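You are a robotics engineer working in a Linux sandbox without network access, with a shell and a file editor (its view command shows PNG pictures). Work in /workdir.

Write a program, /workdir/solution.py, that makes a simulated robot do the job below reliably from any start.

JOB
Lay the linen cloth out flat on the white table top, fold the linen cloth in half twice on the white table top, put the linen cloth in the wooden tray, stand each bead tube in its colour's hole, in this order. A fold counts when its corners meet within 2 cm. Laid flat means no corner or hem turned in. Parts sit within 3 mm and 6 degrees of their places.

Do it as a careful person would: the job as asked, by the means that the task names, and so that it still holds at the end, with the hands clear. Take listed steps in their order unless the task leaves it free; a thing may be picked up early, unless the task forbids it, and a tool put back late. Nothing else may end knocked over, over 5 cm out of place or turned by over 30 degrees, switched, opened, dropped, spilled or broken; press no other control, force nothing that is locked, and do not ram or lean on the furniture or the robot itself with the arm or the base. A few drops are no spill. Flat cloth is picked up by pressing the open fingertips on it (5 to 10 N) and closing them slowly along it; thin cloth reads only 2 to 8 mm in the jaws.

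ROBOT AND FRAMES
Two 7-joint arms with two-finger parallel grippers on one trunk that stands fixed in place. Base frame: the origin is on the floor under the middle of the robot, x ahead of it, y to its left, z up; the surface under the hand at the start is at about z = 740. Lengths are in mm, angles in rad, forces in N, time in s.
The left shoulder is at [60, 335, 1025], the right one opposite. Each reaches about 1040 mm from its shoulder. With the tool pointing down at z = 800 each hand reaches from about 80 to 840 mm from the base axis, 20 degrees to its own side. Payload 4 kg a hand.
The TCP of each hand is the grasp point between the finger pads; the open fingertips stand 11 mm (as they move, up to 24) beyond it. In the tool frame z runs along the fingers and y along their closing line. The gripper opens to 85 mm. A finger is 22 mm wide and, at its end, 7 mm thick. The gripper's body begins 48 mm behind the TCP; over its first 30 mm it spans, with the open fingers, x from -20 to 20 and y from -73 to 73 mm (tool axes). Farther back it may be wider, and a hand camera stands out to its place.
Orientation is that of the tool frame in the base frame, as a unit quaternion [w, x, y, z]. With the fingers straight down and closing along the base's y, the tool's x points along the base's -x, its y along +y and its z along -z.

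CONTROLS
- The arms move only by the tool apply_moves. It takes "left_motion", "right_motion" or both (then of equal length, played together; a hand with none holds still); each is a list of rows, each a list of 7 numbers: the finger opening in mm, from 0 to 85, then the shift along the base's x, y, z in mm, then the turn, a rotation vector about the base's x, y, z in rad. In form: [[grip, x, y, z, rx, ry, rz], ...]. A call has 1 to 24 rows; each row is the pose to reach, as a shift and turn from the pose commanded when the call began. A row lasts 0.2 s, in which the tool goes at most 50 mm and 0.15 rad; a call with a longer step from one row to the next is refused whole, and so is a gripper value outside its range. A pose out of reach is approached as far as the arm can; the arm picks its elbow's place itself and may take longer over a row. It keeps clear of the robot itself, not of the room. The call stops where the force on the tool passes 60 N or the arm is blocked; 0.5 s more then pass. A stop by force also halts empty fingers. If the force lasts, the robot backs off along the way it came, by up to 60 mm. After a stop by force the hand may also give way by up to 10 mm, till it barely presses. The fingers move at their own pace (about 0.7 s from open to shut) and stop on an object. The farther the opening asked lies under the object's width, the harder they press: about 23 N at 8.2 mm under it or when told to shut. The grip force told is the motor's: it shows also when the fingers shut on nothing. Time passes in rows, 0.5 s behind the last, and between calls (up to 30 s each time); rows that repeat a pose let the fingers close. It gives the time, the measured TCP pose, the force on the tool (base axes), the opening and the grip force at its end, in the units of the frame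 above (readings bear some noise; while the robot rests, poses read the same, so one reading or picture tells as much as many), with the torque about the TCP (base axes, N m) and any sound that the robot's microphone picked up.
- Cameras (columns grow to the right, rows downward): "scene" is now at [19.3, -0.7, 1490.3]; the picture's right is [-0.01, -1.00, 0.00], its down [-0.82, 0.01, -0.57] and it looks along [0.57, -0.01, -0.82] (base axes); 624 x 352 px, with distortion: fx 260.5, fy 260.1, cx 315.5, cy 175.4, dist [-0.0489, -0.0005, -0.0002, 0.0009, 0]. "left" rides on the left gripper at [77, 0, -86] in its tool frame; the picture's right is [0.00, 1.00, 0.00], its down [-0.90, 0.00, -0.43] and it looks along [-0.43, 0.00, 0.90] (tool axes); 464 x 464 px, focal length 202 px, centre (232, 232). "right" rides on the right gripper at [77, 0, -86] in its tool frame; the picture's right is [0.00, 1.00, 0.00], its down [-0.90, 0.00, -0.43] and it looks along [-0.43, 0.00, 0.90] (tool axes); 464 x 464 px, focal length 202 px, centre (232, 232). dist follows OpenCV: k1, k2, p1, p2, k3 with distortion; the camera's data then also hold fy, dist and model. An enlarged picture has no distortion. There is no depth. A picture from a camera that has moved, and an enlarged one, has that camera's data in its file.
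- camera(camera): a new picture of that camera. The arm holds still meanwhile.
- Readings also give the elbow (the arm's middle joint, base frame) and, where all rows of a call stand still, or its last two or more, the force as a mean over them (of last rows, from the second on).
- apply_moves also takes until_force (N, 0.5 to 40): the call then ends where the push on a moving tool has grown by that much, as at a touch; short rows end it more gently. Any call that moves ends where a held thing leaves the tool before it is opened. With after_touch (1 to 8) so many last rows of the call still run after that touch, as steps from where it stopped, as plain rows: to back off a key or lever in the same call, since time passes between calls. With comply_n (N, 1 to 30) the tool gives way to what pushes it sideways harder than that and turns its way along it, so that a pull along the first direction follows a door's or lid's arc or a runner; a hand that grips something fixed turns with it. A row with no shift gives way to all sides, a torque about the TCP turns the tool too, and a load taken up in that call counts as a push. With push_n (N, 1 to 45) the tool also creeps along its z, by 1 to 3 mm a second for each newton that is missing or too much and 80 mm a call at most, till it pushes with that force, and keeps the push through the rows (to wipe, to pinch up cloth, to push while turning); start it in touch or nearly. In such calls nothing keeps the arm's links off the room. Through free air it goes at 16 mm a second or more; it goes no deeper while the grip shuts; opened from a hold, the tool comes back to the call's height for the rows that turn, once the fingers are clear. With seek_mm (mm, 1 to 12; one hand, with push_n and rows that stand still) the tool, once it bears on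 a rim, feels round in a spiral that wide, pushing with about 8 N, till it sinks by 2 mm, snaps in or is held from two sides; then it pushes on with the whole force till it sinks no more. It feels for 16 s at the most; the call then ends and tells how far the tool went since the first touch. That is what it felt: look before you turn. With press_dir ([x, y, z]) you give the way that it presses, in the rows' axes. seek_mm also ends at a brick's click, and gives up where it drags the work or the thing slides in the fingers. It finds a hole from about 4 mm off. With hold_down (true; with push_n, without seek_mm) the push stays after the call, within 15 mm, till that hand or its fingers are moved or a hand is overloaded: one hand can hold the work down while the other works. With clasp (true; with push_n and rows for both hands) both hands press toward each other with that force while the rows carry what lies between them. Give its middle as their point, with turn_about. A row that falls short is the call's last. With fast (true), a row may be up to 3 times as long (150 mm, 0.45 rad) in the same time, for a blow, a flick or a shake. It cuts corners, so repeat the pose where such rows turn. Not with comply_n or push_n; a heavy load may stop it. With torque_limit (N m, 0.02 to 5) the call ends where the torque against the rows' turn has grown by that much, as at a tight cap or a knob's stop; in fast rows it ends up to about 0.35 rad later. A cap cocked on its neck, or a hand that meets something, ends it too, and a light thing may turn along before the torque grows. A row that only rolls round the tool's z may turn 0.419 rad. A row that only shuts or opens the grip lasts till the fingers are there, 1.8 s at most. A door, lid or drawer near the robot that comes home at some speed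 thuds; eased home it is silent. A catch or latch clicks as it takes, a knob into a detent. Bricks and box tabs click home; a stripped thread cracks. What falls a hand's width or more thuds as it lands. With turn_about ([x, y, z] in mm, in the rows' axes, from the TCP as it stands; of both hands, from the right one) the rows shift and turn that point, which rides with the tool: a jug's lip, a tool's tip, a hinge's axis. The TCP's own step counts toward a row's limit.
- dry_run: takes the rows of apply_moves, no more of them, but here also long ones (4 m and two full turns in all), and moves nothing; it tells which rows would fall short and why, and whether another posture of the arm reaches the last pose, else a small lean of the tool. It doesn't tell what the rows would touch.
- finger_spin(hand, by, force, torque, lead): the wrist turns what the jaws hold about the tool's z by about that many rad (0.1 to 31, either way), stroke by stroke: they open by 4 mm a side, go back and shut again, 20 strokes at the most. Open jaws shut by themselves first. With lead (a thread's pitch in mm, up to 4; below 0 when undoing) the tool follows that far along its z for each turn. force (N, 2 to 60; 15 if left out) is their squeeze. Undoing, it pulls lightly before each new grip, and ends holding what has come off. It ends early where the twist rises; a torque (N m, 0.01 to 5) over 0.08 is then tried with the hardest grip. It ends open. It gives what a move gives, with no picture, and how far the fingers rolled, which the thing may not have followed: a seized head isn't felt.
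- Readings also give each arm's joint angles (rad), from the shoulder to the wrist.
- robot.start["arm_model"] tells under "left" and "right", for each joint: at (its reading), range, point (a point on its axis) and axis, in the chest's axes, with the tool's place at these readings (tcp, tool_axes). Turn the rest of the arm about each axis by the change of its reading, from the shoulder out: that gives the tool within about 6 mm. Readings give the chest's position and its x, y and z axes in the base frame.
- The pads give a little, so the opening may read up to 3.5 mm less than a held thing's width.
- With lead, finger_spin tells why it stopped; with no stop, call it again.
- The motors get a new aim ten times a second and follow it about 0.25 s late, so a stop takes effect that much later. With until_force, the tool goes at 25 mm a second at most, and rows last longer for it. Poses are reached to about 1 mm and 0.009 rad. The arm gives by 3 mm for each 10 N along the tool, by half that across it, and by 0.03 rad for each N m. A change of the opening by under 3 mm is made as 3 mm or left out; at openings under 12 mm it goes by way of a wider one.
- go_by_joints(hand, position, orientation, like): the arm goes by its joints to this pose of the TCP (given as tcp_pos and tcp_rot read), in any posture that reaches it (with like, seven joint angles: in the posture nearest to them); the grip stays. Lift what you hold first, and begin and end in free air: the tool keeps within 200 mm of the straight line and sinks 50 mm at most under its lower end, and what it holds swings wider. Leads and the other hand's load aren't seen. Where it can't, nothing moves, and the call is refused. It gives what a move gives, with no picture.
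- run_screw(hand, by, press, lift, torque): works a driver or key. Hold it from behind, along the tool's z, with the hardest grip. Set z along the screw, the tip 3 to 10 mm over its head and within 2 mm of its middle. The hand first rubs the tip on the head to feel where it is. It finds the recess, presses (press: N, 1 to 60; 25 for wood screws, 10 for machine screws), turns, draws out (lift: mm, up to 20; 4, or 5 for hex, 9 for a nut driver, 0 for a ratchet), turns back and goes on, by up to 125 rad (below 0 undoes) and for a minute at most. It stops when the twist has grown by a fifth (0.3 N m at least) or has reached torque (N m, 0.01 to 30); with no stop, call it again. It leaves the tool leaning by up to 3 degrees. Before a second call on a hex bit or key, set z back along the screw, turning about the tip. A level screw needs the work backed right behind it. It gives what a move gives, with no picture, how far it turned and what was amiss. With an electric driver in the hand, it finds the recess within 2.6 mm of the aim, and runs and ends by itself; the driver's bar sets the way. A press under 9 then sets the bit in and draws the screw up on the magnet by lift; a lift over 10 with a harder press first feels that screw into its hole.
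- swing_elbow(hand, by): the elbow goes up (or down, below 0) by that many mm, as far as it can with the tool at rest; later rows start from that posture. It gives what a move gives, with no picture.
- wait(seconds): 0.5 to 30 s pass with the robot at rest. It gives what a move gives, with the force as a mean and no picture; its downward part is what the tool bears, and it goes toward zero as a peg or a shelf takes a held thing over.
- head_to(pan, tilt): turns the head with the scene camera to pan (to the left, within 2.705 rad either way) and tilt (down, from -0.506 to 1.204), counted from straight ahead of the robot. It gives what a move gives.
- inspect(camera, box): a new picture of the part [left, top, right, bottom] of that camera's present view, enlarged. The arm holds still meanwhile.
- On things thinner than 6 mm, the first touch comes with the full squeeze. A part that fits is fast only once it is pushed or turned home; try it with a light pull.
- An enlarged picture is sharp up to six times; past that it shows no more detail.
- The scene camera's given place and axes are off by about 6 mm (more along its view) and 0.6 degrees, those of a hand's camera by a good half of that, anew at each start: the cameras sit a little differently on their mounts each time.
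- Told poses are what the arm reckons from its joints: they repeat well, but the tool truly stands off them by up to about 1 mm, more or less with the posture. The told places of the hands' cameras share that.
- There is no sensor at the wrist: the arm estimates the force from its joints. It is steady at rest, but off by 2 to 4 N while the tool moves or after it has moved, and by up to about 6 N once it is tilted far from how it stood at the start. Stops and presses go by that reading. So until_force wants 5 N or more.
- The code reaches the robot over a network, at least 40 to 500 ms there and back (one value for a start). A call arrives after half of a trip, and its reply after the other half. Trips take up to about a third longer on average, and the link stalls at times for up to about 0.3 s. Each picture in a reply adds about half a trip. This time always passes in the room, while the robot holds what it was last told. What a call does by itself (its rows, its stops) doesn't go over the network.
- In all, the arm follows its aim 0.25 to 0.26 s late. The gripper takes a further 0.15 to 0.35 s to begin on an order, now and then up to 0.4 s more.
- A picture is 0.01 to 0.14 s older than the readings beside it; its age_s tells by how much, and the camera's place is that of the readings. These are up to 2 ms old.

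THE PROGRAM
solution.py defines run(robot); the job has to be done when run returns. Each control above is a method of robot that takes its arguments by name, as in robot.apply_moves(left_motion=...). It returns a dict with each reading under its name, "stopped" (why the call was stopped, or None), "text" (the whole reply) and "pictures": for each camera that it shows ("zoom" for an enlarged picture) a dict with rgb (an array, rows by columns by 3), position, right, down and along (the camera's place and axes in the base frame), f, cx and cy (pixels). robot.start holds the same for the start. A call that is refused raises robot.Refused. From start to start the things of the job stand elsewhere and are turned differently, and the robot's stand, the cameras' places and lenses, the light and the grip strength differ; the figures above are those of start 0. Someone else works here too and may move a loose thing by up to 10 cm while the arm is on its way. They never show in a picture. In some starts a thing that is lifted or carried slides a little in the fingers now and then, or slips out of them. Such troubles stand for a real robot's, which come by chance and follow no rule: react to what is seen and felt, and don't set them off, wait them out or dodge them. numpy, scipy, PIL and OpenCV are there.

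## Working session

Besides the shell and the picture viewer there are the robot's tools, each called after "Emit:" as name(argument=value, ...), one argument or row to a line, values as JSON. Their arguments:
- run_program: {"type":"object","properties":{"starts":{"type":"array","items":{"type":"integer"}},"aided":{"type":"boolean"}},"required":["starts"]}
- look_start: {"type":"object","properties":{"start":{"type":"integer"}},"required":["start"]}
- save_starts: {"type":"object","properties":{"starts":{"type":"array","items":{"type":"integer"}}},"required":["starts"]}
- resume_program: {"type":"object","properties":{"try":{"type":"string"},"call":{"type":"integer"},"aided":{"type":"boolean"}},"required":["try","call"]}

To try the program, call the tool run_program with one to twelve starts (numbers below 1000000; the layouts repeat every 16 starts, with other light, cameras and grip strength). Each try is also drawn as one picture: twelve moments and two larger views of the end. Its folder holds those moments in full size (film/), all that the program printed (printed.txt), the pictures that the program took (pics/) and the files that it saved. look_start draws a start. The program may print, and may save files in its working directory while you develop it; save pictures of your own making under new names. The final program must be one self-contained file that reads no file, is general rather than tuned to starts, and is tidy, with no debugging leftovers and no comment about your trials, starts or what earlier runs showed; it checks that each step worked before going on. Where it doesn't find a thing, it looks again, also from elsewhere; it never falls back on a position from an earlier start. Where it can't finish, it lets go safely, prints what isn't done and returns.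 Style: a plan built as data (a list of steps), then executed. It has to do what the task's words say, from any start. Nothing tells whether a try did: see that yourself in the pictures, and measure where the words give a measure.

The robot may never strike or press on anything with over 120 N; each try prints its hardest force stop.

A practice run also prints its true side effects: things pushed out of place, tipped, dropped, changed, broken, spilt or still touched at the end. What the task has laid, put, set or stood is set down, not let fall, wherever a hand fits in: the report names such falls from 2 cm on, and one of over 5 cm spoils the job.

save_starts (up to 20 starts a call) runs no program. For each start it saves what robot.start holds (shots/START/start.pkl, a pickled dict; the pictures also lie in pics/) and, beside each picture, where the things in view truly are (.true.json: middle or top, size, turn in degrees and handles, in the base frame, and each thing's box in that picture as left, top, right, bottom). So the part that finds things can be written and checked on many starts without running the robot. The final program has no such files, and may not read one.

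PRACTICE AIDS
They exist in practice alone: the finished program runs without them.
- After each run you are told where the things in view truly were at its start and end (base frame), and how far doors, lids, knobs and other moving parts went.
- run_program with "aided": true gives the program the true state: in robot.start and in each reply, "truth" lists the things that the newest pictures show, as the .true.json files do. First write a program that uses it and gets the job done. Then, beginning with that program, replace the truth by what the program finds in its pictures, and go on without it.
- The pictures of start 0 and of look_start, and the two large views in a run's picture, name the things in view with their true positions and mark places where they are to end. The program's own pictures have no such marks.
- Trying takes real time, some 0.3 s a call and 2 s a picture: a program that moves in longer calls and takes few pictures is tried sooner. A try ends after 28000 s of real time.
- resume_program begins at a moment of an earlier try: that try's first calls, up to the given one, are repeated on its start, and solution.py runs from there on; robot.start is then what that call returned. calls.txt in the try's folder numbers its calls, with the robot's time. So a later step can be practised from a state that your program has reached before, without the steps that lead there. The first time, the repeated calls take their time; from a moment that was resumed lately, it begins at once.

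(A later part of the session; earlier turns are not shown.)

```bash
cd /workdir; cat src/a_head.py src/j_folds.py src/l_plan.py
```

```text
"""Lay a cloth flat, fold it twice, put it in the tray, and stand the bead tubes in their holes.

Lengths are in mm and angles in rad, in the robot's base frame. The file goes from geometry over
pictures and arm moves to the skills of the job; PLAN, at the end, lists the steps that run() executes.
"""
import heapq
from collections import Counter
from contextlib import suppress
from dataclasses import dataclass, replace
from functools import partial
from itertools import islice, permutations
from typing import Callable

import cv2
import numpy as np
from scipy.ndimage import gaussian_filter1d, maximum_filter1d
from scipy.optimize import least_squares
from scipy.spatial.transform import Rotation
from scipy.special import expit

# The robot.
HANDS = ("left", "right")
SIDE = {"left": 1, "right": -1}
SHOULDER = {"left": np.array([60., 335., 1025.]), "right": np.array([60., -335., 1025.])}
TIP_BEYOND_TCP = 24.
WRIST_BEHIND_TIP, FOREARM, UPPER_ARM = 333.5, 315., 420.
LEAST_REACH, EASY_REACH, FULL_REACH = 260., 680., 710.       # from shoulder to wrist
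ARM_GAP = 92.                                               # the least between the arms' middle lines
CAMERA_ON_TOOL = np.array([77., 0., -86.])
CAMERA_AXES = np.array([[0., 1., 0.], [-.9027, 0., -.4302], [-.4302, 0., .9027]]).T
HAND_CAMERA = {"f": 202., "cx": 232., "cy": 232.}
HAND_MOUNT_DOUBT = np.array([2.5, 2.5, 5., .005, .005, .005])      # how far a camera's told place and axes may be off
HEAD_MOUNT_DOUBT = np.array([5., 5., 9., .009, .009, .009])
ELBOW_UP = [-.3, .35, 0., 1.55, 0., 1.25, .3]                   # joint angles of a parked arm
POSTURE_LEEWAY = [1., .8, 1., 1., 1.2, 1., 2.]

# The things of the job.
TABLE_Z = 740.
TABLE_SIZE = (680., 625.)
CLOTH_SIDE = 276.
TRAY_SIZE = (234., 184.)
TRAY_INNER = 174.
TRAY_FLOOR_Z, RACK_Z = 745., 768.
HOLE_PITCH, HOLES_FROM_TRAY = 46., 117.
RING_RADII = (14.3, 20.3)
CAP_RADIUS, TUBE_HEIGHT = 12., 56.
CAP_Z = TABLE_Z + TUBE_HEIGHT
HOLE_FLOOR_Z = 746.
HUES = {"orange": 23., "green": 127., "blue": 227., "pink": 328.}
WOOD_HUE = 32.
NEIGHBOUR_GAP = 55.                       # things on the table to the left stand this far off
NEIGHBOUR_TOP = (90, 110, 290), (TABLE_Z, 805, 930)     # and, at these depths, this high


class Trouble(Exception):
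    """A step did not come out as it should."""


class Slip(Trouble):
    """What a hand held has left its fingers."""


class Shortfall(Trouble):
    """A hand did not get where it was sent."""


class Spoiled(Trouble):
    """The cloth no longer lies as the steps so far should have left it."""


# ---------------------------------------------------------------- the first fold
# Both hands pinch up a ridge along the cloth's middle, check that it lies out equally far on either side,
# hang it in front of the table, and draw it onto the top over the edge.

HALF_SIDE = CLOTH_SIDE / 2
RIDGE_OPENING, RIDGE_HEIGHT = 40., 52.
SKIRT = 103.            # how far the cloth lies out beside the ridge if the fingers took up all that they spanned
RIDGE_ALOFT = 143.
RIDGE_LAY = ((-50, 73), (10, 55), (80, 35), (161, 16))         # depth and height of the hands


def facing(corners):
    """The way from the near side of a frame into it."""
    return left_of(unit(corners[1] + corners[2] - corners[0] - corners[3]))


def folded_frame(bench, width):
    """The frame of the folded cloth, if it is this wide, half its side deep, and trim."""
    cloth = bench.cloth or look_at_cloth(bench)
    corners = cloth.frame(bench.to_fold)
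    sides = np.linalg.norm(np.roll(corners, -1, 0) - corners, axis=1)
    over = sides - (width, HALF_SIDE) * 2
    tips = [corner.point for corner in cloth.corners if corner.angle < 110]
    split = max((norm(a - b) for a, b in permutations(tips, 2) if norm(a - b) < 80), default=0)
    print("  frame", sides, "fill %.2f split %d" % (cloth.area / polygon_area(corners), split), dists())  #D
    short = over.min() < -.1 * width - 8 or width == CLOTH_SIDE and over[1::2].min() < -10
    if over.max() > 17 or short or split > 24 or not .88 < cloth.area / polygon_area(corners) < 1.07:
        raise Spoiled("the fold is not trim")
    bench.to_fold = facing(corners)
    return corners


def skirts(bench, pose, inward):
    """How far the cloth's corners lie out to the left and to the right of the hand that holds up the ridge's end."""
    ticks, rows = np.arange(40., 150.), np.arange(-20., 10., 2.)
    places = pose.tip[:2] + rows[:, None, None] * inward + np.array([1, -1])[:, None, None, None] * ticks[:, None] * left_of(inward)
    view = bench.arms.close_view(pose.hand, at_height(places.reshape(-1, 2), TABLE_Z))
    masks = [cloth_mask(view.sample(at_height(side, TABLE_Z + 2))) for side in places]
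    return np.array([np.sort((mask * ticks).max(1))[-3] for mask in masks])


def raise_ridge(bench, poses):
    """Pinch up the ridge and hold it taut; gives the poses, and how unevenly the cloth lies out from it."""
    arms = bench.arms
    across = unit((poses[1].tip - poses[0].tip)[:2])
    arms.travel(*map(hover, poses), opening=RIDGE_OPENING)
    if not pinch(bench, poses, RIDGE_OPENING, 12):
        return poses, np.inf
    poses = [pose.shifted(-2 * SIDE[pose.hand] * across, TABLE_Z + RIDGE_HEIGHT) for pose in poses]
    arms.move(poses, step=15)
    seen = np.array([skirts(bench, pose, SIDE[pose.hand] * across) for pose in poses])
    tent(bench, poses, seen)  #D
    thick = max(map(arms.gap, HANDS)) - 5.5
    return poses, max(np.abs(seen[:, 0] - seen[:, 1]).max(), 1.3 * (seen.max() - SKIRT), 8 + 5 * thick if thick > 0 else 0)


def lay_ridge(bench, poses):
    """Lay the ridge's cloth down doubled, along the table's front edge."""
    arms, table = bench.arms, bench.table
    middle = (poses[0].tip + poses[1].tip)[:2] / 2
    swing = wrap(bearing(table.right) - bearing(poses[1].tip - poses[0].tip))

    def hands_at(depth, height, share=1.):
        place = middle + share * (lay_place(bench, depth) - middle)
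        return [pose.swung(share * swing).at(place + turned(pose.tip[:2] - middle, share * swing), TABLE_Z + height).within() for pose in poses]

    low = [hands_at(*station) for station in RIDGE_LAY]
    arms.move(*(hands_at(RIDGE_LAY[0][0], RIDGE_ALOFT, share) for share in [*np.linspace(0, 1, 7), 1, 1]), step=35)
    arms.move(*low, step=22)
    arms.move(*[low[-1]] * 3, opening=30)
    arms.move(hands_at(RIDGE_LAY[-1][0] + 30, 12), hands_at(RIDGE_LAY[-1][0] + 40, 72), step=15)
    bench.to_fold = table.back


def first_ridge(bench, cloth):
    """The poses that pinch the flat cloth's middle line at its left and right sides, or None."""
    corners = cloth.frame(bench.table.back)
    ends = (corners[0] + corners[3]) / 2, (corners[1] + corners[2]) / 2
    poses = []
    for hand, end, other in zip(HANDS, ends, ends[::-1]):
        inward = unit(other - end)
        side = cloth.outline[np.linalg.norm(cloth.outline - end, axis=1).argmin()]
        options = pinch_options(bench, hand, end + (18 + (side - end) @ inward) * inward, bearing(inward), RIDGE_OPENING, 0.)
        if not options:
            return None
        pose = options[0][1]
        poses.append(pose.shifted(np.clip(50 * pose.lean @ inward, -4, 6) * inward))
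    return apart(poses, RIDGE_OPENING)


def fold_in_half(bench):
    arms = bench.arms
    poses = bench.cloth and first_ridge(bench, bench.cloth)
    if not poses:
        raise Spoiled("the cloth has to be laid flat again")
    poses, uneven = raise_ridge(bench, poses)
    if uneven > min(9 + 2 * bench.setbacks["uneven ridge"], 15):
        bench.setbacks["uneven ridge"] += 1
        arms.move([pose.at(z=TABLE_Z + 14) for pose in poses], step=12)
        press_open(arms, dict.fromkeys(HANDS, np.zeros(2)), RIDGE_OPENING + 10)
        raise Spoiled("the ridge did not run along the cloth's middle")
    lay_ridge(bench, poses)
    folded_frame(bench, CLOTH_SIDE)


# ---------------------------------------------------------------- taking folded cloth by its faces
# A pinch from above would shift its layers against each other. So one end is slid out over the table's edge,
# and each hand scoops up a corner of it from the side. The cloth's own corners are always at the right hand.

OVERHANG = 32.
SCOOP_OUT = 18.                     # the fingertips: outside the table's edge,
SCOOP_IN = np.array([26., -22.])    # and in from the cloth's left and right sides
SCOOP_LEAN, SCOOP_TILT, SCOOP_OPENING = .7, .18, 84.
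# The ways of the lower fingertips: aside, outside the edge, below the top, and how much flatter the fingers lean.
# The right one starts close to the edge, under a loose corner that may hang straight down, and sweeps it out and up.
SCOOP_WAY = {"left": ((32, SCOOP_OUT, 42, 0), (0, SCOOP_OUT, 42, 0), (0, SCOOP_OUT, 3, 0)),
             "right": ((32, 13, 54, 1.), (0, 12.5, 54, 1.), (0, 12.5, 43, 1.), (0, 15, 37, 1.), (0, 21, 32, 1.), (0, 28, 25, .7),
                       (0, 28, 16, .4), (0, SCOOP_OUT, 8, 0), (0, SCOOP_OUT, 3, 0))}


def end_hands(middle, way, z, span, flip=None):
    """Both hands, leaning apart, on the corners of an end from which the cloth lies this way.

    With flip, from 0 to 1, the hands are rolled so that they turn that end over.
    """
    rolls = (0, 0) if flip is None else (flip * np.pi, (1 - flip) * np.pi)
    return [Pose(hand, at_height(middle + SIDE[hand] * left_of(way) * span / 2, z), bearing(way) + roll,
                 SCOOP_TILT * way - SIDE[hand] * SCOOP_LEAN * left_of(way)).within() for hand, roll in zip(HANDS, rolls)]


def yawning(pose, opening):
    """The pose that keeps the lower fingertip in its place while the jaws are this far open."""
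    inward = pose.axes[:, 1] * np.sign(pose.axes[2, 1])
    return replace(pose, tip=pose.tip + opening / 2 * inward + opening ** 2 / 650 * pose.axes[:, 2])


def work_jaws(arms, poses, openings):
    """Open or close the jaws step by step by their upper fingers alone."""
    arms.rows({pose.hand: [[opening, *(yawning(pose, opening).tcp - arms.pose(pose.hand).tcp), 0, 0, 0] for opening in openings]
               for pose in poses})


def let_end_go(arms, poses):
    """Open the jaws a little, and draw the lower fingers out from under the cloth."""
    work_jaws(arms, poses, [12, 22, 22, 22])
    out = [unit((pose.tip - other.tip)[:2]) for pose, other in zip(poses, poses[::-1])]
    arms.move(*([yawning(pose, 22).shifted(aside * way, pose.tip[2] + up) for pose, way in zip(poses, out)]
                for aside, up in ((14, 7), (32, 22), (45, 80))), step=12)


def edge_place(bench):
    """From the table's left edge to where the cloth's end is taken."""
    return float(np.clip(bench.free_width(280) - 125, 130, 165))


def slide_out(bench, corners):
    """Slide and turn the cloth under two fingertips till the near side of this frame overhangs the table's edge."""
    table, middle, way = bench.table, corners.mean(0), facing(corners)
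    half = norm(corners[2] + corners[3] - corners[0] - corners[1]) / 4
    angle, shift = wrap(bearing(table.back) - bearing(way)), table.point(edge_place(bench), half - OVERHANG) - middle
    spokes = ((62 - half) * way, (half - 24) * way) if half > 100 else (44 * (way + left_of(way)), -20 * way - 44 * left_of(way))
    shares, paths = np.linspace(0, 1, 3 + int(6 * abs(angle))), []
    print("  slide %.2f" % angle, table.place(middle), table.place(middle + shift))  #D
    for hand, spoke in zip(HANDS, spokes):
        places = [middle + share ** (.6 if half > 100 else 1.3) * shift + turned(spoke * (1 + .02 * share), share * angle) for share in shares]
        options = ([upright(hand, p, TABLE_Z, outward(hand, places[0]) + twist + share * angle).within(700) for p, share in zip(places, shares)]
                   for twist in sorted(np.arange(-2.2, 2.3, .2), key=lambda twist: abs(twist + angle / 2)))
        paths.append(next((path for path in options if all(bench.has_room(pose, 0) and abs(pose.twist) < 2.4 for pose in path)), None))
    if None in paths:
        raise Trouble("there is no room to slide the cloth")
    wipe(bench, *(apart(list(poses), 0) for poses in zip(*paths)), step=10.)
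    bench.to_fold = turned(bench.to_fold, angle)


def bring_end_out(bench, length):
    """Have the end to the left of the cloth's last fold overhang the table's edge.

    Gives the places on the table of the frame's corners, as they would be if that end did not droop.
    """
    lengths = np.full((2, 1), length)
    for _ in range(4):
        corners = np.roll(folded_frame(bench, length), 1, 0)
        sides = corners[:2] - corners[:1:-1]
        seen = np.linalg.norm(sides, axis=1, keepdims=True)
        lengths = np.maximum(lengths, seen)
        corners[:2] += sides * (lengths / seen - 1)
        places = bench.table.place(corners)
        print("  end", places.round().tolist(), rel(bench))  #D
        if np.all(np.abs(places[:2, 1] + OVERHANG + (2, 0)) < (9, 6)) and abs(places[:2, 0].mean() - edge_place(bench)) < 20:
            return places
        slide_out(bench, corners)
    raise Trouble("the cloth's end does not overhang the table's edge")


def scoop_end(bench, places, flip=None):
    """Take the overhanging end in both hands; gives the place across the table of their middle, and their span."""
    arms, table = bench.arms, bench.table
    tips = places[:2, 0] + SCOOP_IN
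    poses = end_hands(table.point(tips.mean(), -SCOOP_OUT), table.back, TABLE_Z - 3, np.ptp(tips), flip)
    ways = [[yawning(replace(pose, lean=pose.lean + flatter * (.15 * SIDE[pose.hand] * table.right - .07 * table.back))
                     .shifted((SCOOP_OUT - out) * table.back - aside * SIDE[pose.hand] * table.right, TABLE_Z - below), SCOOP_OPENING)
             for aside, out, below, flatter in SCOOP_WAY[pose.hand]] for pose in poses]
    arms.travel(*(hover(way[0], 110) for way in ways), opening=SCOOP_OPENING)
    bench.cloth = None
    for pose, way in zip(poses[::-1], ways[::-1]):
        arms.move(*way, step=16)
        work_jaws(arms, [pose], [70, 56, 42, 28, 14, 0, 0, 0])
    snap(bench, table.point(edge_place(bench), 0), 130)  #D
    if not all(holds_cloth(arms, hand) for hand in HANDS):
        let_end_go(arms, poses)
        raise Trouble("the fingers did not get the cloth's end")
    return tips.mean(), np.ptp(tips)


# ---------------------------------------------------------------- the second fold
# One half of the doubled cloth stays where it lies, while the hands turn the other over onto it.

FLAP_ARC = ((0., 0, 0., 0), (.02, 24, .05, 0), (.1, 64, .22, 7), (.26, 100, .42, 12), (.47, 117, .6, 12), (.7, 104, .82, 6),
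            (.86, 70, .97, 0), (.96, 38, 1., 0), (1., 15, 1., 0))       # share of the way, height, flip, and slack between the hands
SCOOP_DRAW = np.array([2., 15.])    # how far the far right corner is drawn to the left and toward the robot meanwhile
FLAP_LANDS = (25., 10.)             # how far to the right of and beyond the right hand's fingertips the flap's corner lands


def pat_down(bench, corner, inward):
    """Brush outward over a folded corner that may stand up, and press it flat."""
    arms = bench.arms
    options = [option for hand in HANDS for option in pinch_options(bench, hand, corner + 14 * inward, bearing(inward) + np.pi / 2, 0, .6)]
    if options:
        pose = min(options, key=lambda option: option[0])[1]
        arms.park(other_hand(pose.hand))
        arms.travel(skim(pose.shifted(24 * inward), 15.), opening=WIPE_OPENING, height=820.)
        arms.move(*[skim(pose, 10.)] * 2, step=8)
        arms.rows({pose.hand: [[WIPE_OPENING, 0, 0, 0, 0, 0, 0]] * 6}, push_n=4, press_dir=DOWN)
        arms.rise([pose.hand], 50)


def fold_in_half_again(bench):
    arms, table = bench.arms, bench.table
    places = bring_end_out(bench, CLOTH_SIDE)
    across, span = scoop_end(bench, places, 0.)
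    skew = np.clip((places[1, 1] + places[2, 1] - places[0, 1] - places[3, 1]) / HALF_SIDE, -.1, .1)
    start = table.point(across, -SCOOP_OUT)

    def arc_onto(corner):
        goal = corner - turned((FLAP_LANDS[0] + span / 2) * table.right + (FLAP_LANDS[1] - places[1, 1] - OVERHANG) * table.back, skew)
        return [end_hands(start + share * (goal - start), turned(table.back, share * skew), TABLE_Z + height, span - slack, flip)
                for share, height, flip, slack in FLAP_ARC]

    corner = table.point(*(places[2] - SCOOP_DRAW))
    arc = arc_onto(corner)
    try:
        arms.move(*arc[1:-2], step=18)
        seen = corner_near(arms, "right", corner, 55)[1]
        print("  far corner", table.place(corner), seen and (table.place(seen.point), round(seen.angle)), rel(bench))  #D
        if seen and 55 < seen.angle < 125:
            corner = seen.point
            arc = arc_onto(corner)
        arms.move(*arc[-3:], step=18)
    except Trouble:
        passed = np.argmin([norm(poses[0].tip - arms.pose("left").tip) for poses in arc])
        arms.move(*arc[passed::-1], step=18)
        let_end_go(arms, arc[0])
        raise
    snap(bench)  #D
    let_end_go(arms, arc[-1])
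    snap(bench); print("  before pat", dists())  #D
    bench.to_fold = -table.back
    pat_down(bench, corner, -unit(table.back + table.right))
    folded_frame(bench, HALF_SIDE)


# ---------------------------------------------------------------- putting the cloth in the tray

CARRY_HEIGHT = TABLE_Z + 190
TRAY_LAY = ((60, 150), (53, 112), (11, 72), (-26, 34), (-45, 14))       # along the well, and above its floor


def carrying_hands(bench, middle, way, z, span):
    return [bench.off_wall(pose) for pose in end_hands(middle, way, z, span)]


def tray_stations(bench, way, span):
    return [carrying_hands(bench, bench.tray.middle + along * way, way, TRAY_FLOOR_Z + height, span) for along, height in TRAY_LAY]


def way_into_tray(bench, span):
    """The way along the well in which the hands lay the cloth most easily."""
    def strain(way):
        leans = [(pose.lean @ way, abs(cross(way, pose.lean))) for poses in tray_stations(bench, way, span) for pose in poses]
        return abs(bearing(way)) + 3 * np.linalg.norm(np.array(leans) - (SCOOP_TILT, SCOOP_LEAN), axis=1).max()
    return min(heading(bearing(bench.tray.to_rack) + np.arange(4) * np.pi / 2).T, key=strain)


def clear_tray(bench):
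    """Stand the tubes aside that are in the way of the hands at the tray."""
    poses = tray_stations(bench, way_into_tray(bench, 90), 90)[-1]
    hull = np.vstack([yawning(pose, 22).hull(22) for pose in poses])
    low = hull[hull[:, 2] < CAP_Z + 12, :2]
    stand_aside(bench, [colour for colour, tube in bench.tubes.items() if np.linalg.norm(low - tube, axis=1).min() < CAP_RADIUS + 14])


def put_in_tray(bench):
    arms, table = bench.arms, bench.table
    clear_tray(bench)
    across, span = scoop_end(bench, bring_end_out(bench, HALF_SIDE))
    place, was = table.point(across, -SCOOP_OUT), table.back
    stations = [end_hands(place, was, z, span) for z in (TABLE_Z + 30, CARRY_HEIGHT - 30)]
    for _ in range(3):
        way = way_into_tray(bench, span)
        goal, swing = bench.tray.middle + TRAY_LAY[0][0] * way, wrap(bearing(way) - bearing(was))
        arms.move(*stations, *(carrying_hands(bench, place + share * (goal - place), turned(was, share * swing), CARRY_HEIGHT, span)
                               for share in np.linspace(.2, 1, 5)), step=30)
        place, was, stations = goal, way, []
        tray = bench.tray_in(arms.close_view("scene", around(bench.tray.middle, RACK_Z, 260)))
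        print("  aloft", dists(), tray and tray.middle - bench.tray.middle)  #D
        if tray is None or norm(tray.rack - bench.tray.rack) + norm(tray.middle - bench.tray.middle) < 16:
            break
        bench.tray = tray
    stations = tray_stations(bench, way_into_tray(bench, span), span)
    arms.move(*stations, step=16)
    snap(bench, bench.tray.middle)  #D
    let_end_go(arms, stations[-1])
    cloth = look_at_cloth(bench)
    print("  in tray", bench.tray.inside(cloth.outline).min(), cloth.area / HALF_SIDE ** 2, (cloth.middle - bench.tray.middle) @ np.c_[way, left_of(way)], dists(), DEV.truth['linen cloth']['top_z'])  #D
    if bench.tray.inside(cloth.outline).min() < -25:
        raise Spoiled("the cloth does not lie in the tray")


# ---------------------------------------------------------------- the plan

def take_hands_clear(bench):
    for hand in sorted(HANDS, key=lambda hand: -bench.arms.pose(hand).tip[2]):
        try:
            bench.arms.park(hand)
        except Trouble:
            bench.arms.reset(hand)


def recover(bench):
    """Set down what the hands hold and take them clear of the work."""
    arms = bench.arms
    bench.cloth = None
    holds_tube = arms.opening[TUBE_HAND] == TUBE_GRIP and arms.gap(TUBE_HAND) > 16
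    for actions in ((put_tube_aside, set_tube_down) if holds_tube else (set_cloth_down,) * 2, (take_hands_clear,) * 2):
        for action in actions:
            try:
                action(bench)
                break
            except Trouble as trouble:
                print(f"While letting go: {trouble}.")


@dataclass
class Step:
    name: str
    action: Callable
    tries: int = 4


LAY_FLAT = Step("lay the cloth flat", lay_flat, 8)
PLAN = [
    Step("find the white table top", find_the_table, 2),
    Step("calibrate the right hand's camera", partial(calibrate_hand_camera, hand="right")),
    Step("calibrate the head's camera", calibrate_head_camera),
    Step("calibrate the left hand's camera", partial(calibrate_hand_camera, hand="left")),
    Step("measure the table", measure_table),
    LAY_FLAT,
    Step("fold the cloth in half", fold_in_half, 8),
    Step("fold the cloth in half again", fold_in_half_again, 8),
    Step("put the cloth in the tray", put_in_tray),
    *(Step(f"stand the {colour} tube in its hole", partial(stand_tube, colour=colour), 5) for colour in HUES),
    Step("take the hands clear", take_hands_clear),
]


def run(robot):
    bench, index = Bench(robot), 0
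    while index < len(PLAN):
        step = PLAN[index]
        try:
            print("STEP", step.name)  #D
            step.action(bench)
            index += 1
        except Trouble as trouble:
            print(f"Could not {step.name}: {trouble}.")
            recover(bench)
            bench.setbacks[step.name] += 1
            if bench.setbacks[step.name] >= step.tries:
                print("Not done: " + "; ".join(later.name for later in PLAN[index:-1]) + ".")
                return
            if isinstance(trouble, Spoiled):
                index = PLAN.index(LAY_FLAT)
    print("All steps are done.")
```

```bash
cd /workdir; cat src/f_arms.py src/h_handle.py
```

```text
# ---------------------------------------------------------------- moving the arms

@dataclass(frozen=True)
class Pose:
    """Where a hand's fingertips are, the bearing of its camera's side, and how its fingers lean from straight down."""
    hand: str
    tip: np.ndarray
    yaw: float
    lean: np.ndarray

    @property
    def axes(self):
        return turn([self.lean[1], -self.lean[0], 0]) @ turn([0, 0, self.yaw]) @ np.diag([1., -1., -1.])

    @property
    def tcp(self):
        return self.tip - TIP_BEYOND_TCP * self.axes[:, 2]

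    @property
    def reach(self):
        return norm(self.tip - WRIST_BEHIND_TIP * self.axes[:, 2] - SHOULDER[self.hand])

    @property
    def twist(self):
        """The yaw, counted from the way out from the shoulder; the wrist rolls farther to its own side."""
        return wrap(self.yaw - outward(self.hand, self.tip) - SIDE[self.hand] / 2) + SIDE[self.hand] / 2

    def at(self, p=None, z=None):
        return replace(self, tip=at_height(self.tip if p is None else p, self.tip[2] if z is None else z))

    def shifted(self, way, z=None):
        return self.at(self.tip[:2] + way, z)

    def swung(self, angle):
        """The same pose, turned about the upright through its fingertips."""
        return replace(self, yaw=self.yaw + angle, lean=turned(self.lean, angle))

    def within(self, reach=FULL_REACH):
        """The same pose, leaning outward or inward as far as the arm needs."""
        pose, out = self, heading(outward(self.hand, self.tip))
        while not LEAST_REACH < pose.reach < reach and norm(pose.lean) < 1.3:
            pose = replace(pose, lean=pose.lean + np.copysign(.02, pose.reach - LEAST_REACH) * out)
        return pose

    def numbers(self):
        return np.array([*self.tip, outward(self.hand, self.tip) + self.twist, *self.lean])

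    def hull(self, opening):
        """Points on the outside of the fingers, the gripper's body, the camera and the wrist."""
        boxes = ((11, opening / 2 + 7, 0), (11, opening / 2 + 12, -24), (14, opening / 2 + 22, -40), (16, opening / 2 + 34, -54),
                 (18, opening / 3 + 48, -70), (20, opening / 8 + 63, -88), (38, 52, -120), (45, 45, -160), (45, 45, -330))
        points = [(a * x, b * y, z) for x, y, z in boxes for a in (-1, 0, 1) for b in (-1, -.5, 0, .5, 1)]
        points += [(100, y, z) for y in (-25, 25) for z in (-100, -140)]
        return self.tip + np.array(points, float) @ self.axes.T

    def balls(self, opening):
        """The middles and radii of balls that cover the fingers, the gripper's body, the camera and the wrist."""
        pairs = ((opening / 2 + 4, -10, 14), (opening / 2 + 12, -45, 18), (opening / 4 + 24, -85, 30))
        balls = np.array([(0, side * y, z, radius) for y, z, radius in pairs for side in (-1, 1)] + [(78, 0, -120, 31)]
                         + [(0, 0, z, radius) for z, radius in ((-125, 45), (-175, 48), (-225, 50), (-280, 55), (-333, 60))])
        return self.tip + balls[:, :3] @ self.axes.T, balls[:, 3]

    def arm_line(self):
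        """Points along the arm, from the gripper's body over the wrist and the raised elbow to the shoulder."""
        shoulder, wrist = SHOULDER[self.hand], self.tip - WRIST_BEHIND_TIP * self.axes[:, 2]
        way = unit(wrist - shoulder)
        along = min((UPPER_ARM ** 2 - FOREARM ** 2 + self.reach ** 2) / (2 * self.reach), UPPER_ARM)
        elbow = shoulder + along * way + np.sqrt(UPPER_ARM ** 2 - along ** 2) * unit([0, 0, 1] - way[2] * way)
        joints = self.tip - 125 * self.axes[:, 2], wrist, elbow, shoulder
        return np.vstack([np.linspace(start, end, 8) for start, end in zip(joints, joints[1:])])


def arm_gap(left, right):
    """How near the middle lines of the two arms come to each other."""
    return np.linalg.norm(left.arm_line()[:, None] - right.arm_line(), axis=-1).min()


def clearance(left, right, opening):
    (left_middles, left_radii), (right_middles, right_radii) = left.balls(opening), right.balls(opening)
    return (np.linalg.norm(left_middles[:, None] - right_middles, axis=-1) - left_radii[:, None] - right_radii).min()


def apart(poses, opening):
    """The poses of one or both hands; both lean away from each other as far as they need to stay clear."""
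    for _ in range(20 if len(poses) == 2 else 0):
        if clearance(*poses, opening) > 12:
            break
        poses = [replace(pose, lean=pose.lean + .03 * unit((other.tip - pose.tip)[:2])) for pose, other in zip(poses, poses[::-1])]
    return poses


def other_hand(hand):
    return HANDS[hand == "left"]


def outward(hand, p):
    return bearing(np.asarray(p)[:2] - SHOULDER[hand][:2])


def upright(hand, p, z, yaw):
    return Pose(hand, at_height(p, z), yaw, np.zeros(2))


def level_pose(hand, p, z, yaw, least=0.):
    """The pose that leans least while both fingertips stay at one height, or None if none is in reach."""
    way = heading(yaw) * np.sign(np.cos(yaw - outward(hand, p)))
    for lean in np.arange(least, .95, .03):
        pose = Pose(hand, at_height(p, z), yaw, lean * way)
        if max(pose.reach, pose.at(z=z + 70).reach) < FULL_REACH:
            return pose
    return None


def viewpoint(hand, target, distance, twist=0.):
    """A pose whose camera sees the target past the fingers, their tips that far from it."""
    out = outward(hand, target)
    for lean in np.arange(.12, 1.1, .03):
        pose = Pose(hand, target, out + twist, lean * heading(out))
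        pose = replace(pose, tip=target - pose.axes @ [50, 0, distance])
        if pose.reach < EASY_REACH:
            break
    return pose


def park_pose(hand):
    return Pose(hand, np.array([480., SIDE[hand] * 470, 1000.]), 0., np.zeros(2))


class Arms:
    """The robot's two arms and three cameras."""

    def __init__(self, robot):
        self.robot = robot
        self.reading = robot.start
        self.opening = {hand: 85. if self.gap(hand) > 30 else 0. for hand in HANDS}
        self.mounts = {camera: np.zeros(6) for camera in (*HANDS, "scene")}
        self.head = robot.start["pictures"].get("scene")

    def call(self, control, **arguments):
        try:
            reply = getattr(self.robot, control)(**arguments)
        except self.robot.Refused as refusal:
            raise Trouble(f"{control} was refused: {refusal}") from refusal
        if "left_tcp_pos" in reply:
            self.reading = reply
        return reply

    def gap(self, hand):
        return self.reading[hand + "_finger_gap"]

    def pose(self, hand):
        axes = Rotation.from_quat(np.roll(self.reading[hand + "_tcp_rot"], -1)).as_matrix()
        lean = unit(axes[:2, 2]) * np.arccos(np.clip(-axes[2, 2], -1, 1))
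        yaw = bearing(turn([-lean[1], lean[0], 0]) @ axes[:, 0])
        return Pose(hand, self.reading[hand + "_tcp_pos"] + TIP_BEYOND_TCP * axes[:, 2], yaw, lean)

    def rows(self, motions, **options):
        """Play rows as they are; a stop that was not asked for is trouble."""
        reply = self.call("apply_moves", **as_arguments(motions), **options)
        self.opening.update({hand: float(rows[-1][0]) for hand, rows in motions.items()})
        if "left the tool" in (reply["stopped"] or ""):
            if all(self.gap(hand) > 26 for hand in motions):
                return False
            raise Slip("what was held has left the fingers")
        if reply["stopped"] and "until_force" not in options:
            raise Trouble(f"a move was stopped: {reply['stopped']}")
        return bool(reply["stopped"])

    def way_through(self, stations, step, turn_step, opening):
        stations = [station if isinstance(station, list) else [station] for station in stations]
        way = [[self.pose(pose.hand) for pose in stations[0]]]
        for start, end in zip(way[:1] + stations, stations):
            for between in poses_between(start, end, step, turn_step):
                way += poses_between(way[-1], apart(between, opening), step + 2, turn_step + .005)
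        return way

    def rows_along(self, way, opening):
        return {start.hand: [[self.opening[start.hand] if opening is None else opening,
                              *(pose.tcp - start.tcp), *turn_between(start.axes, pose.axes)] for pose in later]
                for start, *later in zip(*way)}

    def move(self, *stations, opening=None, step=45., **options):
        """Go through stations, each a pose or a list of poses, one for each moving hand. True if a touch ended it."""
        way = self.way_through(stations, step, .14, max(self.opening.values()) if opening is None else opening)
        for part in (way[first:first + 25] for first in range(0, len(way) - 1, 24)):
            if self.rows(self.rows_along(part, opening), **options):
                return True
            for pose in part[-1]:
                if norm(self.pose(pose.hand).tip - pose.tip) > 25:
                    raise Shortfall(f"the {pose.hand} hand fell short of its aim")
        return False

    def could_move(self, *stations):
        """Whether the arms would get through these stations without meeting their limits or each other."""
        motions = self.rows_along(self.way_through(stations, 500., 1.5, 60.)[:25], None)
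        try:
            text = self.call("dry_run", **as_arguments(motions))["text"]
            print("dry", text[:230]) if "fall short" in text else None  #D
            return "fall short" not in text
        except Trouble:
            return False

    def way_to(self, poses, height=860.):
        """The stations of the safe way to these poses: up, across, and down."""
        here = [self.pose(pose.hand) for pose in poses]
        heights = [max(a.tip[2], b.tip[2], height) for a, b in zip(here, poses)]
        return [[pose.at(z=z).within() for pose, z in zip(ends, heights)] for ends in (here, poses)] + [list(poses)]

    def travel(self, *poses, opening=None, height=860.):
        self.move(*self.way_to(poses, height), opening=opening)

    def park(self, *hands):
        """Take the hands out of the way, and undo what their arms' postures have drifted."""
        away = [park_pose(hand) for hand in hands or HANDS if norm(self.pose(hand).tip - park_pose(hand).tip) > 20]
        if away:
            self.travel(*away)
        for pose in away:
            if np.any(np.abs(np.subtract(self.reading[pose.hand + "_joint angles"], ELBOW_UP)) > POSTURE_LEEWAY):
                print("POSTURE", pose.hand, self.reading[pose.hand + "_joint angles"])  #D
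                with suppress(Trouble):
                    self.reset(pose.hand)

    def reset(self, hand):
        """Park the hand with its elbow up and its wrist in the middle of its range."""
        pose = park_pose(hand)
        self.call("go_by_joints", hand=hand, position=pose.tcp.tolist(), like=ELBOW_UP,
                  orientation=np.roll(Rotation.from_matrix(pose.axes).as_quat(), 1).tolist())

    def grip(self, hands, opening):
        self.rows({hand: [[opening, 0, 0, 0, 0, 0, 0]] for hand in hands})

    def rise(self, hands, height=30.):
        self.rows({hand: [[self.opening[hand], 0, 0, height * k / 2, 0, 0, 0] for k in (1, 2)] for hand in hands})

    def view(self, camera):
        picture = self.call("camera", camera=camera)["pictures"][camera]
        if camera == "scene":
            self.head = picture
        return View(picture, camera, self.mounts[camera])

    def close_view(self, camera, points):
        """An enlarged picture of the part of the camera's view that holds these points."""
        if camera == "scene":
            whole = View(self.head) if self.head else self.view(camera)
        else:
            pose = self.pose(camera)
            right, down, along = (pose.axes @ CAMERA_AXES).T
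            whole = View({**HAND_CAMERA, "position": pose.tcp + pose.axes @ CAMERA_ON_TOOL, "right": right,
                          "down": down, "along": along, "rgb": np.empty((464, 464, 0))})
        pixels = whole.pixel(points)
        low = np.clip(pixels.min(0), 0, whole.size - 40)
        high = np.clip(pixels.max(0), low + 40, whole.size)
        reply = self.call("inspect", camera=camera, box=[int(x) for x in (*low, *high)])
        return View(reply["pictures"]["zoom"], camera, self.mounts[camera])


def as_arguments(motions):
    return {hand + "_motion": np.array(rows, float).tolist() for hand, rows in motions.items()}


def poses_between(starts, ends, step, turn_step):
    """The stations from one to the next, near enough to each other for one row each."""
    changes = [end.numbers() - start.numbers() for start, end in zip(starts, ends)]
    count = max(max((norm(d[:3]) + TIP_BEYOND_TCP * norm(d[4:])) / step, (abs(d[3]) + norm(d[4:])) / turn_step) for d in changes)
    stations = []
    for share in np.linspace(0, 1, int(count) + 2)[1:]:
        numbers = [start.numbers() + share * d for start, d in zip(starts, changes)]
        stations.append([Pose(start.hand, n[:3], n[3], n[4:]) for start, n in zip(starts, numbers)])
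    return stations


def around(p, z, radius):
    return at_height(np.asarray(p)[:2] + radius * heading(np.arange(8) * np.pi / 4).T, z)


# ---------------------------------------------------------------- looking at the cloth and taking hold of it

DOWN = [0, 0, -1]
WIPE_OPENING = 1.       # an opening of 0 is kept for holding cloth
CORNER_LAY = ((60, 400), (80, 350), (185, 230), (295, 110), (360, 35), (400, 12))       # depth and height of the hand


def look_at_cloth(bench):
    """The cloth, from as straight above as the left hand gets; the tray and the tubes are found again with it."""
    arms, table = bench.arms, bench.table

    def find(view):
        return find_cloth(view, table.middle, 520, table)

    cloth = find(bench.look_over()) or bench.search(find)
    for margin in (45, 110):
        if cloth is None:
            break
        middle, half = cloth.middle, min(np.linalg.norm(cloth.outline - cloth.middle, axis=1).max() + margin, 300)
        arms.travel(viewpoint("left", at_height(middle, TABLE_Z), min(1.2 * half, 280)), opening=85)
        view = arms.close_view("left", around(middle, TABLE_Z, half))
        cloth = find_cloth(view, middle, half + 60, table)
        if cloth and np.all(view.shows(at_height(cloth.outline + (cloth.outline - cloth.middle) / 25, TABLE_Z))):
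            bench.cloth = cloth
            report(bench, cloth)  #D
            return cloth
    raise Trouble("the cloth was not found")


def corner_near(arms, hand, p, half):
    """The cloth round p, as this hand's camera sees it, and its corner there; None for what does not show."""
    cloth = find_cloth(arms.close_view(hand, around(p, TABLE_Z, half)), p, half + 20)
    corners = [corner for corner in cloth.corners if norm(corner.point - p) < 25] if cloth else []
    return cloth, min(corners, key=lambda corner: norm(corner.point - p), default=None)


def pinch_options(bench, hand, p, ridge, opening, slack=.8, z=TABLE_Z, least_lean=0.):
    """Poses that pinch up a ridge along about this bearing at p, with their costs, the best first."""
    options = []
    for off in np.arange(-slack, slack + .01, .1):
        for yaw in (ridge + off, ridge + off + np.pi):
            pose = level_pose(hand, p, z, yaw, least_lean)
            if pose and abs(pose.twist) < 2.35 and bench.has_room(pose, opening):
                options.append((abs(off) + 1.5 * norm(pose.lean) + .1 * abs(pose.twist), pose))
    return sorted(options, key=lambda option: option[0])


def hover(pose, height=55.):
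    return pose.at(z=pose.tip[2] + height)


def skim(pose, height=8.):
    """The pose with its lowest edge just above the cloth."""
    return hover(pose, height + 11 * np.sin(norm(pose.lean)))


def pinch(bench, poses, opening, force):
    """Press the open fingertips on the cloth, close them along it, and lift a little. True if all hold cloth.

    Two hands come together meanwhile, by as much cloth as their inner fingers take up.
    """
    arms, motions = bench.arms, {}
    bench.cloth = None
    arms.move(*[[hover(pose) for pose in poses]] * 2, [skim(pose) for pose in poses], opening=opening)
    for pose, other in zip(poses, poses[::-1]):
        inward = unit((other.tip - pose.tip)[:2])
        way = .55 * abs(pose.axes[:2, 1] @ inward) * inward
        motions[pose.hand] = [[grip, *((opening - grip) * way), 0, 0, 0, 0] for grip in [opening] * 4 + [*np.arange(opening - 10, 9, -10), 0, 0]]
    arms.rows(motions, push_n=force, press_dir=DOWN)
    arms.rise(motions)
    print("pinched", [(hand, arms.gap(hand)) for hand in motions])  #D
    return all(holds_cloth(arms, hand) for hand in motions)


def holds_cloth(arms, hand):
    return arms.opening[hand] == 0 and arms.gap(hand) > 1.


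def release(arms, poses, opening):
    """Open the fingers just above the table and lift them clear."""
    arms.move(*[[hover(pose, abs(pose.axes[2, 1]) * opening / 2) for pose in poses]] * 4, opening=opening)
    arms.rise([pose.hand for pose in poses], 40)


def press_open(arms, ways, opening):
    """Open the fingers while they press on the cloth, so that they spread their ridge; then slide each hand its way."""
    grips = [0, 0, 0, 0, *np.linspace(14, opening, int(opening / 11)), opening, opening]
    shares = np.linspace(0, 1, int(max(map(norm, ways.values())) / 7) + 1)[1:]
    rows = [(grip, 0.) for grip in grips] + [(opening, share) for share in shares]
    arms.rows({hand: [[grip, *(share * way), -grip ** 2 / 650, 0, 0, 0] for grip, share in rows] for hand, way in ways.items()},
              push_n=6, press_dir=DOWN)
    arms.rise(ways, 50)


def wipe(bench, *stations, step=6.):
    """Press the shut fingers on the cloth at the first station and draw it along through the others."""
    arms, hands = bench.arms, [pose.hand for pose in stations[0]]
    bench.cloth = None
    if len(hands) == 1:
        arms.park(other_hand(hands[0]))
    arms.move(*arms.way_to([hover(pose) for pose in stations[0]], 820.), [skim(pose, 3.) for pose in stations[0]], opening=WIPE_OPENING)
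    way = [stations[0]] * 4
    for station in stations[1:]:
        way += poses_between(way[-1], station, step, .14)
    for first in range(0, len(way) - 1, 24):
        arms.rows(arms.rows_along(way[first:first + 25], None), push_n=4, press_dir=DOWN)
    arms.rise(hands, 50)


def stroke(bench, *strokes):
    """Smooth the cloth with shut fingers, each stroke from a place along a way; two at once if both hands get there."""
    def best_pose(hand, p, way):
        return next(((cost + .3 * (hand == "right"), pose)
                     for cost, pose in pinch_options(bench, hand, p, bearing(way) + np.pi / 2, 0, 1.5)
                     if bench.has_room(pose.shifted(way), 0, 3.) and pose.shifted(way).reach < FULL_REACH + 10), (np.inf, None))

    plans = [[best_pose(hand, *one) for hand, one in zip(hands, strokes)] for hands in permutations(HANDS, len(strokes))]
    for plan in sorted(plans, key=lambda plan: sum(cost for cost, _ in plan)):
        starts = [pose for _, pose in plan if pose]
        ends = [pose.shifted(way) for pose, (_, way) in zip(starts, strokes)]
        if len(starts) == len(strokes) and (len(starts) == 1 or arm_gap(*starts) > ARM_GAP
                                            and bench.arms.could_move(*bench.arms.way_to(starts), ends)):
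            print("  stroke", [(pose.hand, bench.table.place(pose.tip), round(norm(way))) for pose, (_, way) in zip(starts, strokes)])  #D
            return wipe(bench, starts, ends)
    for one in strokes if len(strokes) > 1 else ():
        stroke(bench, one)


def lay_by_one_hand(bench, hand, yaw=None):
    """Hang the cloth from one hand and lay it down along the lane, so that its lowest corner comes free."""
    arms, now = bench.arms, bench.arms.pose(hand)
    places = [(bench.table.point(bench.lane(), depth), TABLE_Z + height) for depth, height in CORNER_LAY]
    yaw = outward(hand, places[-1][0]) + np.clip(now.twist, -2, 2) if yaw is None else yaw
    stations = [upright(hand, p, z, yaw).within(700) for p, z in places]
    arms.move(now.at(z=stations[0].tip[2]).within(), stations[0], stations[0], step=40)
    arms.move(*stations[1:], step=28)
    release(arms, stations[-1:], 46)


def lay_by_both_hands(bench):
    arms = bench.arms
    poses = [arms.pose(hand) for hand in HANDS]
    middle = np.mean([pose.tip for pose in poses], 0)
    low = [pose.shifted(bench.table.point(bench.lane(), 280) - middle[:2], TABLE_Z + 25).within() for pose in poses]
    arms.move([pose.at(z=max(middle[2], TABLE_Z + 100)).within() for pose in poses], low, step=30)
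    release(arms, low, 46)


def set_cloth_down(bench):
    """Lay whatever cloth the hands may still hold on the lane; even shut jaws that read empty can hold some."""
    arms = bench.arms
    poses = [arms.pose(hand) for hand in HANDS if arms.opening[hand] == 0]
    if not poses:
        return
    if all(pose.tip[2] < TABLE_Z + 60 and bench.table.holds(pose.tip, -10) for pose in poses):
        release(arms, [pose.at(z=min(pose.tip[2], TABLE_Z + 18)) for pose in poses], 46)
        return
    if len(poses) == 2 and holds_cloth(arms, "left") == holds_cloth(arms, "right"):
        try:
            lay_by_both_hands(bench)
            return
        except Trouble as trouble:
            print(f"Laying the cloth down by one hand, since {trouble}.")
    hand = max((pose.hand for pose in poses), key=partial(holds_cloth, arms))
    arms.grip([other_hand(hand)], 46)
    arms.park(other_hand(hand))
    lay_by_one_hand(bench, hand)
```

```bash
cd /workdir; cat /tmp/t40.py; cat dev/ik.py; cat dev/plan_test.py | head -50; echo; diff <(sed -n '/^OVERHANG/,/^def let_end_go/p;/^def scoop_end/,/return tips.mean/p' /tmp/src_v9/j_folds.py) <(sed -n '/^OVERHANG/,/^def let_end_go/p;/^def scoop_end/,/return tips.mean/p' src/j_folds.py); grep -n "def park_pose" -A2 /tmp/src_v9/f_arms.py; cat runs/074_start80/calls.txt | sed -n 72,90p | cut -c1-400
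```

```text
import sys; sys.path.insert(0,'/workdir/dev')
from ik import *
np.set_printoptions(precision=2,suppress=True,linewidth=200)
print(K['left'].rng)
for s in range(16):
    b=bench_for(s); table=b.table; e=edge_place(b)
    tips=np.array([e-69,e+69])+SCOOP_IN
    for flip in (0.,None):
        poses=end_hands(table.point(tips.mean(),-SCOOP_OUT),table.back,TABLE_Z-3,np.ptp(tips),flip)
        ways=[[yawning(replace(pose, lean=pose.lean + flatter * (.15 * SIDE[pose.hand] * table.right - .07 * table.back))
                     .shifted((SCOOP_OUT - out) * table.back - aside * SIDE[pose.hand] * table.right, TABLE_Z - below), SCOOP_OPENING)
             for aside, out, below, flatter in SCOOP_WAY[pose.hand]] for pose in poses]
        out=[]
        for p,w in zip(poses,ways):
            f=follow([hover(w[0],110).at(z=1000).within(),hover(w[0],110),*w])
            H=np.vstack([q.hull(84) for a,c in zip(w,w[1:]) for (q,) in poses_between([a],[c],5,.14)]); pl=table.place(H); m=(H[:,2]<TABLE_Z)&(H[:,2]>TABLE_Z-40)
            out.append('%s lean(b,r) %.2f %.2f reach %d-%d err %.3f q6 %.2f q4 %.2f gap %.1f'%(p.hand[0],p.lean@table.back,p.lean@table.right,min(q.reach for q in w),max(q.reach for q in w),max(x[0] for x in f[1:]),max(abs(x[1][5]) for x in f[1:]),max(x[1][3] for x in f[1:]),-pl[m,1].max()))
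        if flip==0: print(s,table.corner.round(),*out)
import sys; sys.path.insert(0,'/workdir/dev')
from plan_test import *
Rot=Rotation
exec(open('/workdir/dev/kin.py').read())
ST=pickle.load(open('/workdir/shots/0/start.pkl','rb')); K={h:Kin(ST,h) for h in HANDS}
def follow(poses,q=None):
    k=K[poses[0].hand]; q=np.array(ELBOW_UP) if q is None else q; worst=0; out=[]
    cur=park_pose(poses[0].hand); q,e=k.ik(cur.tcp,cur.axes,q)
    for P in poses:
        for (b,) in poses_between([cur],[P],45,.14):
            q,e=k.ik(b.tcp,b.axes,q); worst=max(worst,e)
        cur=P; out.append((round(e,3),q.round(1).tolist(),k.fk(q)[2][3].round().tolist()))
    return out
import sys; sys.path.insert(0,'/workdir/dev')
from load import *
import load as L, json
L.dists=lambda:''
class R:
    class Refused(Exception): pass
def bench_for(s):
    st=pickle.load(open(f'/workdir/shots/{s}/start.pkl','rb')); r=R(); r.start=st
    T=json.load(open(f'/workdir/shots/{s}/pics/000_scene.true.json')); p={'truth':T['things']}
    b=Bench(r); b.table=true_table(p); b.tray=true_tray(p)
    b.tubes={c:np.array(t['centre'][:2]) for c,t in zip(HUES,tru(p,'bead tube'))}
    return b
def rect(b,t,s,w,d,a=0):
    return np.array([b.table.point(t,s)+turned(i*w/2*b.table.right+j*d/2*b.table.back,a) for i,j in((-1,-1),(1,-1),(1,1),(-1,1))])
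class NoView:
    def sample(s,p): return np.ones(p.shape)
def cloth_of(C):
    pts=np.vstack([np.linspace(C[k],C[(k+1)%4],int(norm(C[k]-C[(k+1)%4])),endpoint=False) for k in range(4)]); return Cloth(pts,NoView())
if __name__=='__main__':
  for s in range(16):
    b=bench_for(s); t0=time.time()
    for c,t in list(b.tubes.items()):
        if b.table.place(t)[0]<b.lane()+188: del b.tubes[c]; b.tubes[c]=free_spot(b,t); print(' moved',b.table.place(t),b.table.place(b.tubes[c]))
    c=cloth_of(rect(b,b.lane(),175,277,277)); P=first_ridge(b,c)
    out=[s,'free',b.free_width(),'lane',b.lane(),c.flaw(),c.is_open(248),P and ['%.2f tw%.2f'%(norm(p.lean),p.twist) for p in P]]
    C=rect(b,b.lane(),130,277,138); P=second_ridge(b,C); b.to_fold=b.table.back
    if P is None:
        got=[]; L.wipe=lambda b,*st,**k: got.append(st)
        turn_doubled(b,C,0.); out+=[[('%.2f'%norm(p.lean),'%.1f'%p.twist) for p in got[0][0]+got[0][-1]]]
    else: out+=[[round(norm(p.lean),2) for p in P]]
    pose,f,way=choose_carry(b,rect(b,180,130,138,138)); st=tray_stations(b.tray,pose,f,way)
    out+=['carry',pose.hand,'%.2f'%norm(pose.lean),'tw %.1f %.1f'%(pose.twist,st[-1].twist),'reach',round(max(x.reach for x in st)),round(way@b.tray.to_rack),'%.1fs'%(time.time()-t0)]
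    print(*out)
  b=bench_for(4); C=rect(b,120,175,250,260,.2); print(b.table.place(C),b.table.place(square_for(b,C)))

4,6c4,9
< SCOOP_LEAN, SCOOP_TILT, SCOOP_OPENING = .7, .18, 70.
< SCOOP_DRAW = np.array([9., 4.])     # how far the closing jaws draw these sides toward the robot
< HELD_WIDTH = 33.                    # of the cloth in the right hand's jaws
---
> SCOOP_LEAN, SCOOP_TILT, SCOOP_OPENING = .7, .18, 84.
> # The ways of the lower fingertips: aside, outside the edge, below the top, and how much flatter the fingers lean.
> # The right one starts close to the edge, under a loose corner that may hang straight down, and sweeps it out and up.
> SCOOP_WAY = {"left": ((32, SCOOP_OUT, 42, 0), (0, SCOOP_OUT, 42, 0), (0, SCOOP_OUT, 3, 0)),
>              "right": ((32, 13, 54, 1.), (0, 12.5, 54, 1.), (0, 12.5, 43, 1.), (0, 15, 37, 1.), (0, 21, 32, 1.), (0, 28, 25, .7),
>                        (0, 28, 16, .4), (0, SCOOP_OUT, 8, 0), (0, SCOOP_OUT, 3, 0))}
37,38c40,43
<     beside = [pose.shifted(-32 * SIDE[pose.hand] * table.right, TABLE_Z - 42) for pose in poses]
<     arms.travel(*(yawning(hover(pose, 100), SCOOP_OPENING) for pose in beside), opening=SCOOP_OPENING)
---
>     ways = [[yawning(replace(pose, lean=pose.lean + flatter * (.15 * SIDE[pose.hand] * table.right - .07 * table.back))
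>                      .shifted((SCOOP_OUT - out) * table.back - aside * SIDE[pose.hand] * table.right, TABLE_Z - below), SCOOP_OPENING)
>              for aside, out, below, flatter in SCOOP_WAY[pose.hand]] for pose in poses]
>     arms.travel(*(hover(way[0], 110) for way in ways), opening=SCOOP_OPENING)
40,42c45,47
<     for pose, start in zip(poses[::-1], beside[::-1]):
<         arms.move(*(yawning(station, SCOOP_OPENING) for station in (start, pose.at(z=start.tip[2]), pose)), step=16)
<         work_jaws(arms, [pose], [56, 42, 28, 14, 0, 0, 0])
---
>     for pose, way in zip(poses[::-1], ways[::-1]):
>         arms.move(*way, step=16)
>         work_jaws(arms, [pose], [70, 56, 42, 28, 14, 0, 0, 0])
111:def park_pose(hand):
112-    return Pose(hand, np.array([330., SIDE[hand] * 470, 1000.]), 0., np.array([.1, 0.]))
113-
72 187.9 s inspect
73 194.4 s apply_moves
74 200.0 s apply_moves
75 200.9 s apply_moves
76 202.9 s apply_moves
77 208.2 s apply_moves
78 208.4 s inspect
79 213.0 s apply_moves
80 213.2 s inspect
81 220.6 s apply_moves
82 224.1 s apply_moves
83 228.0 s apply_moves
84 233.8 s apply_moves
85 235.8 s apply_moves
86 256.5 s go_by_joints
87 256.8 s inspect
88 260.5 s apply_moves
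89 260.8 s inspect
90 267.6 s apply_moves
```

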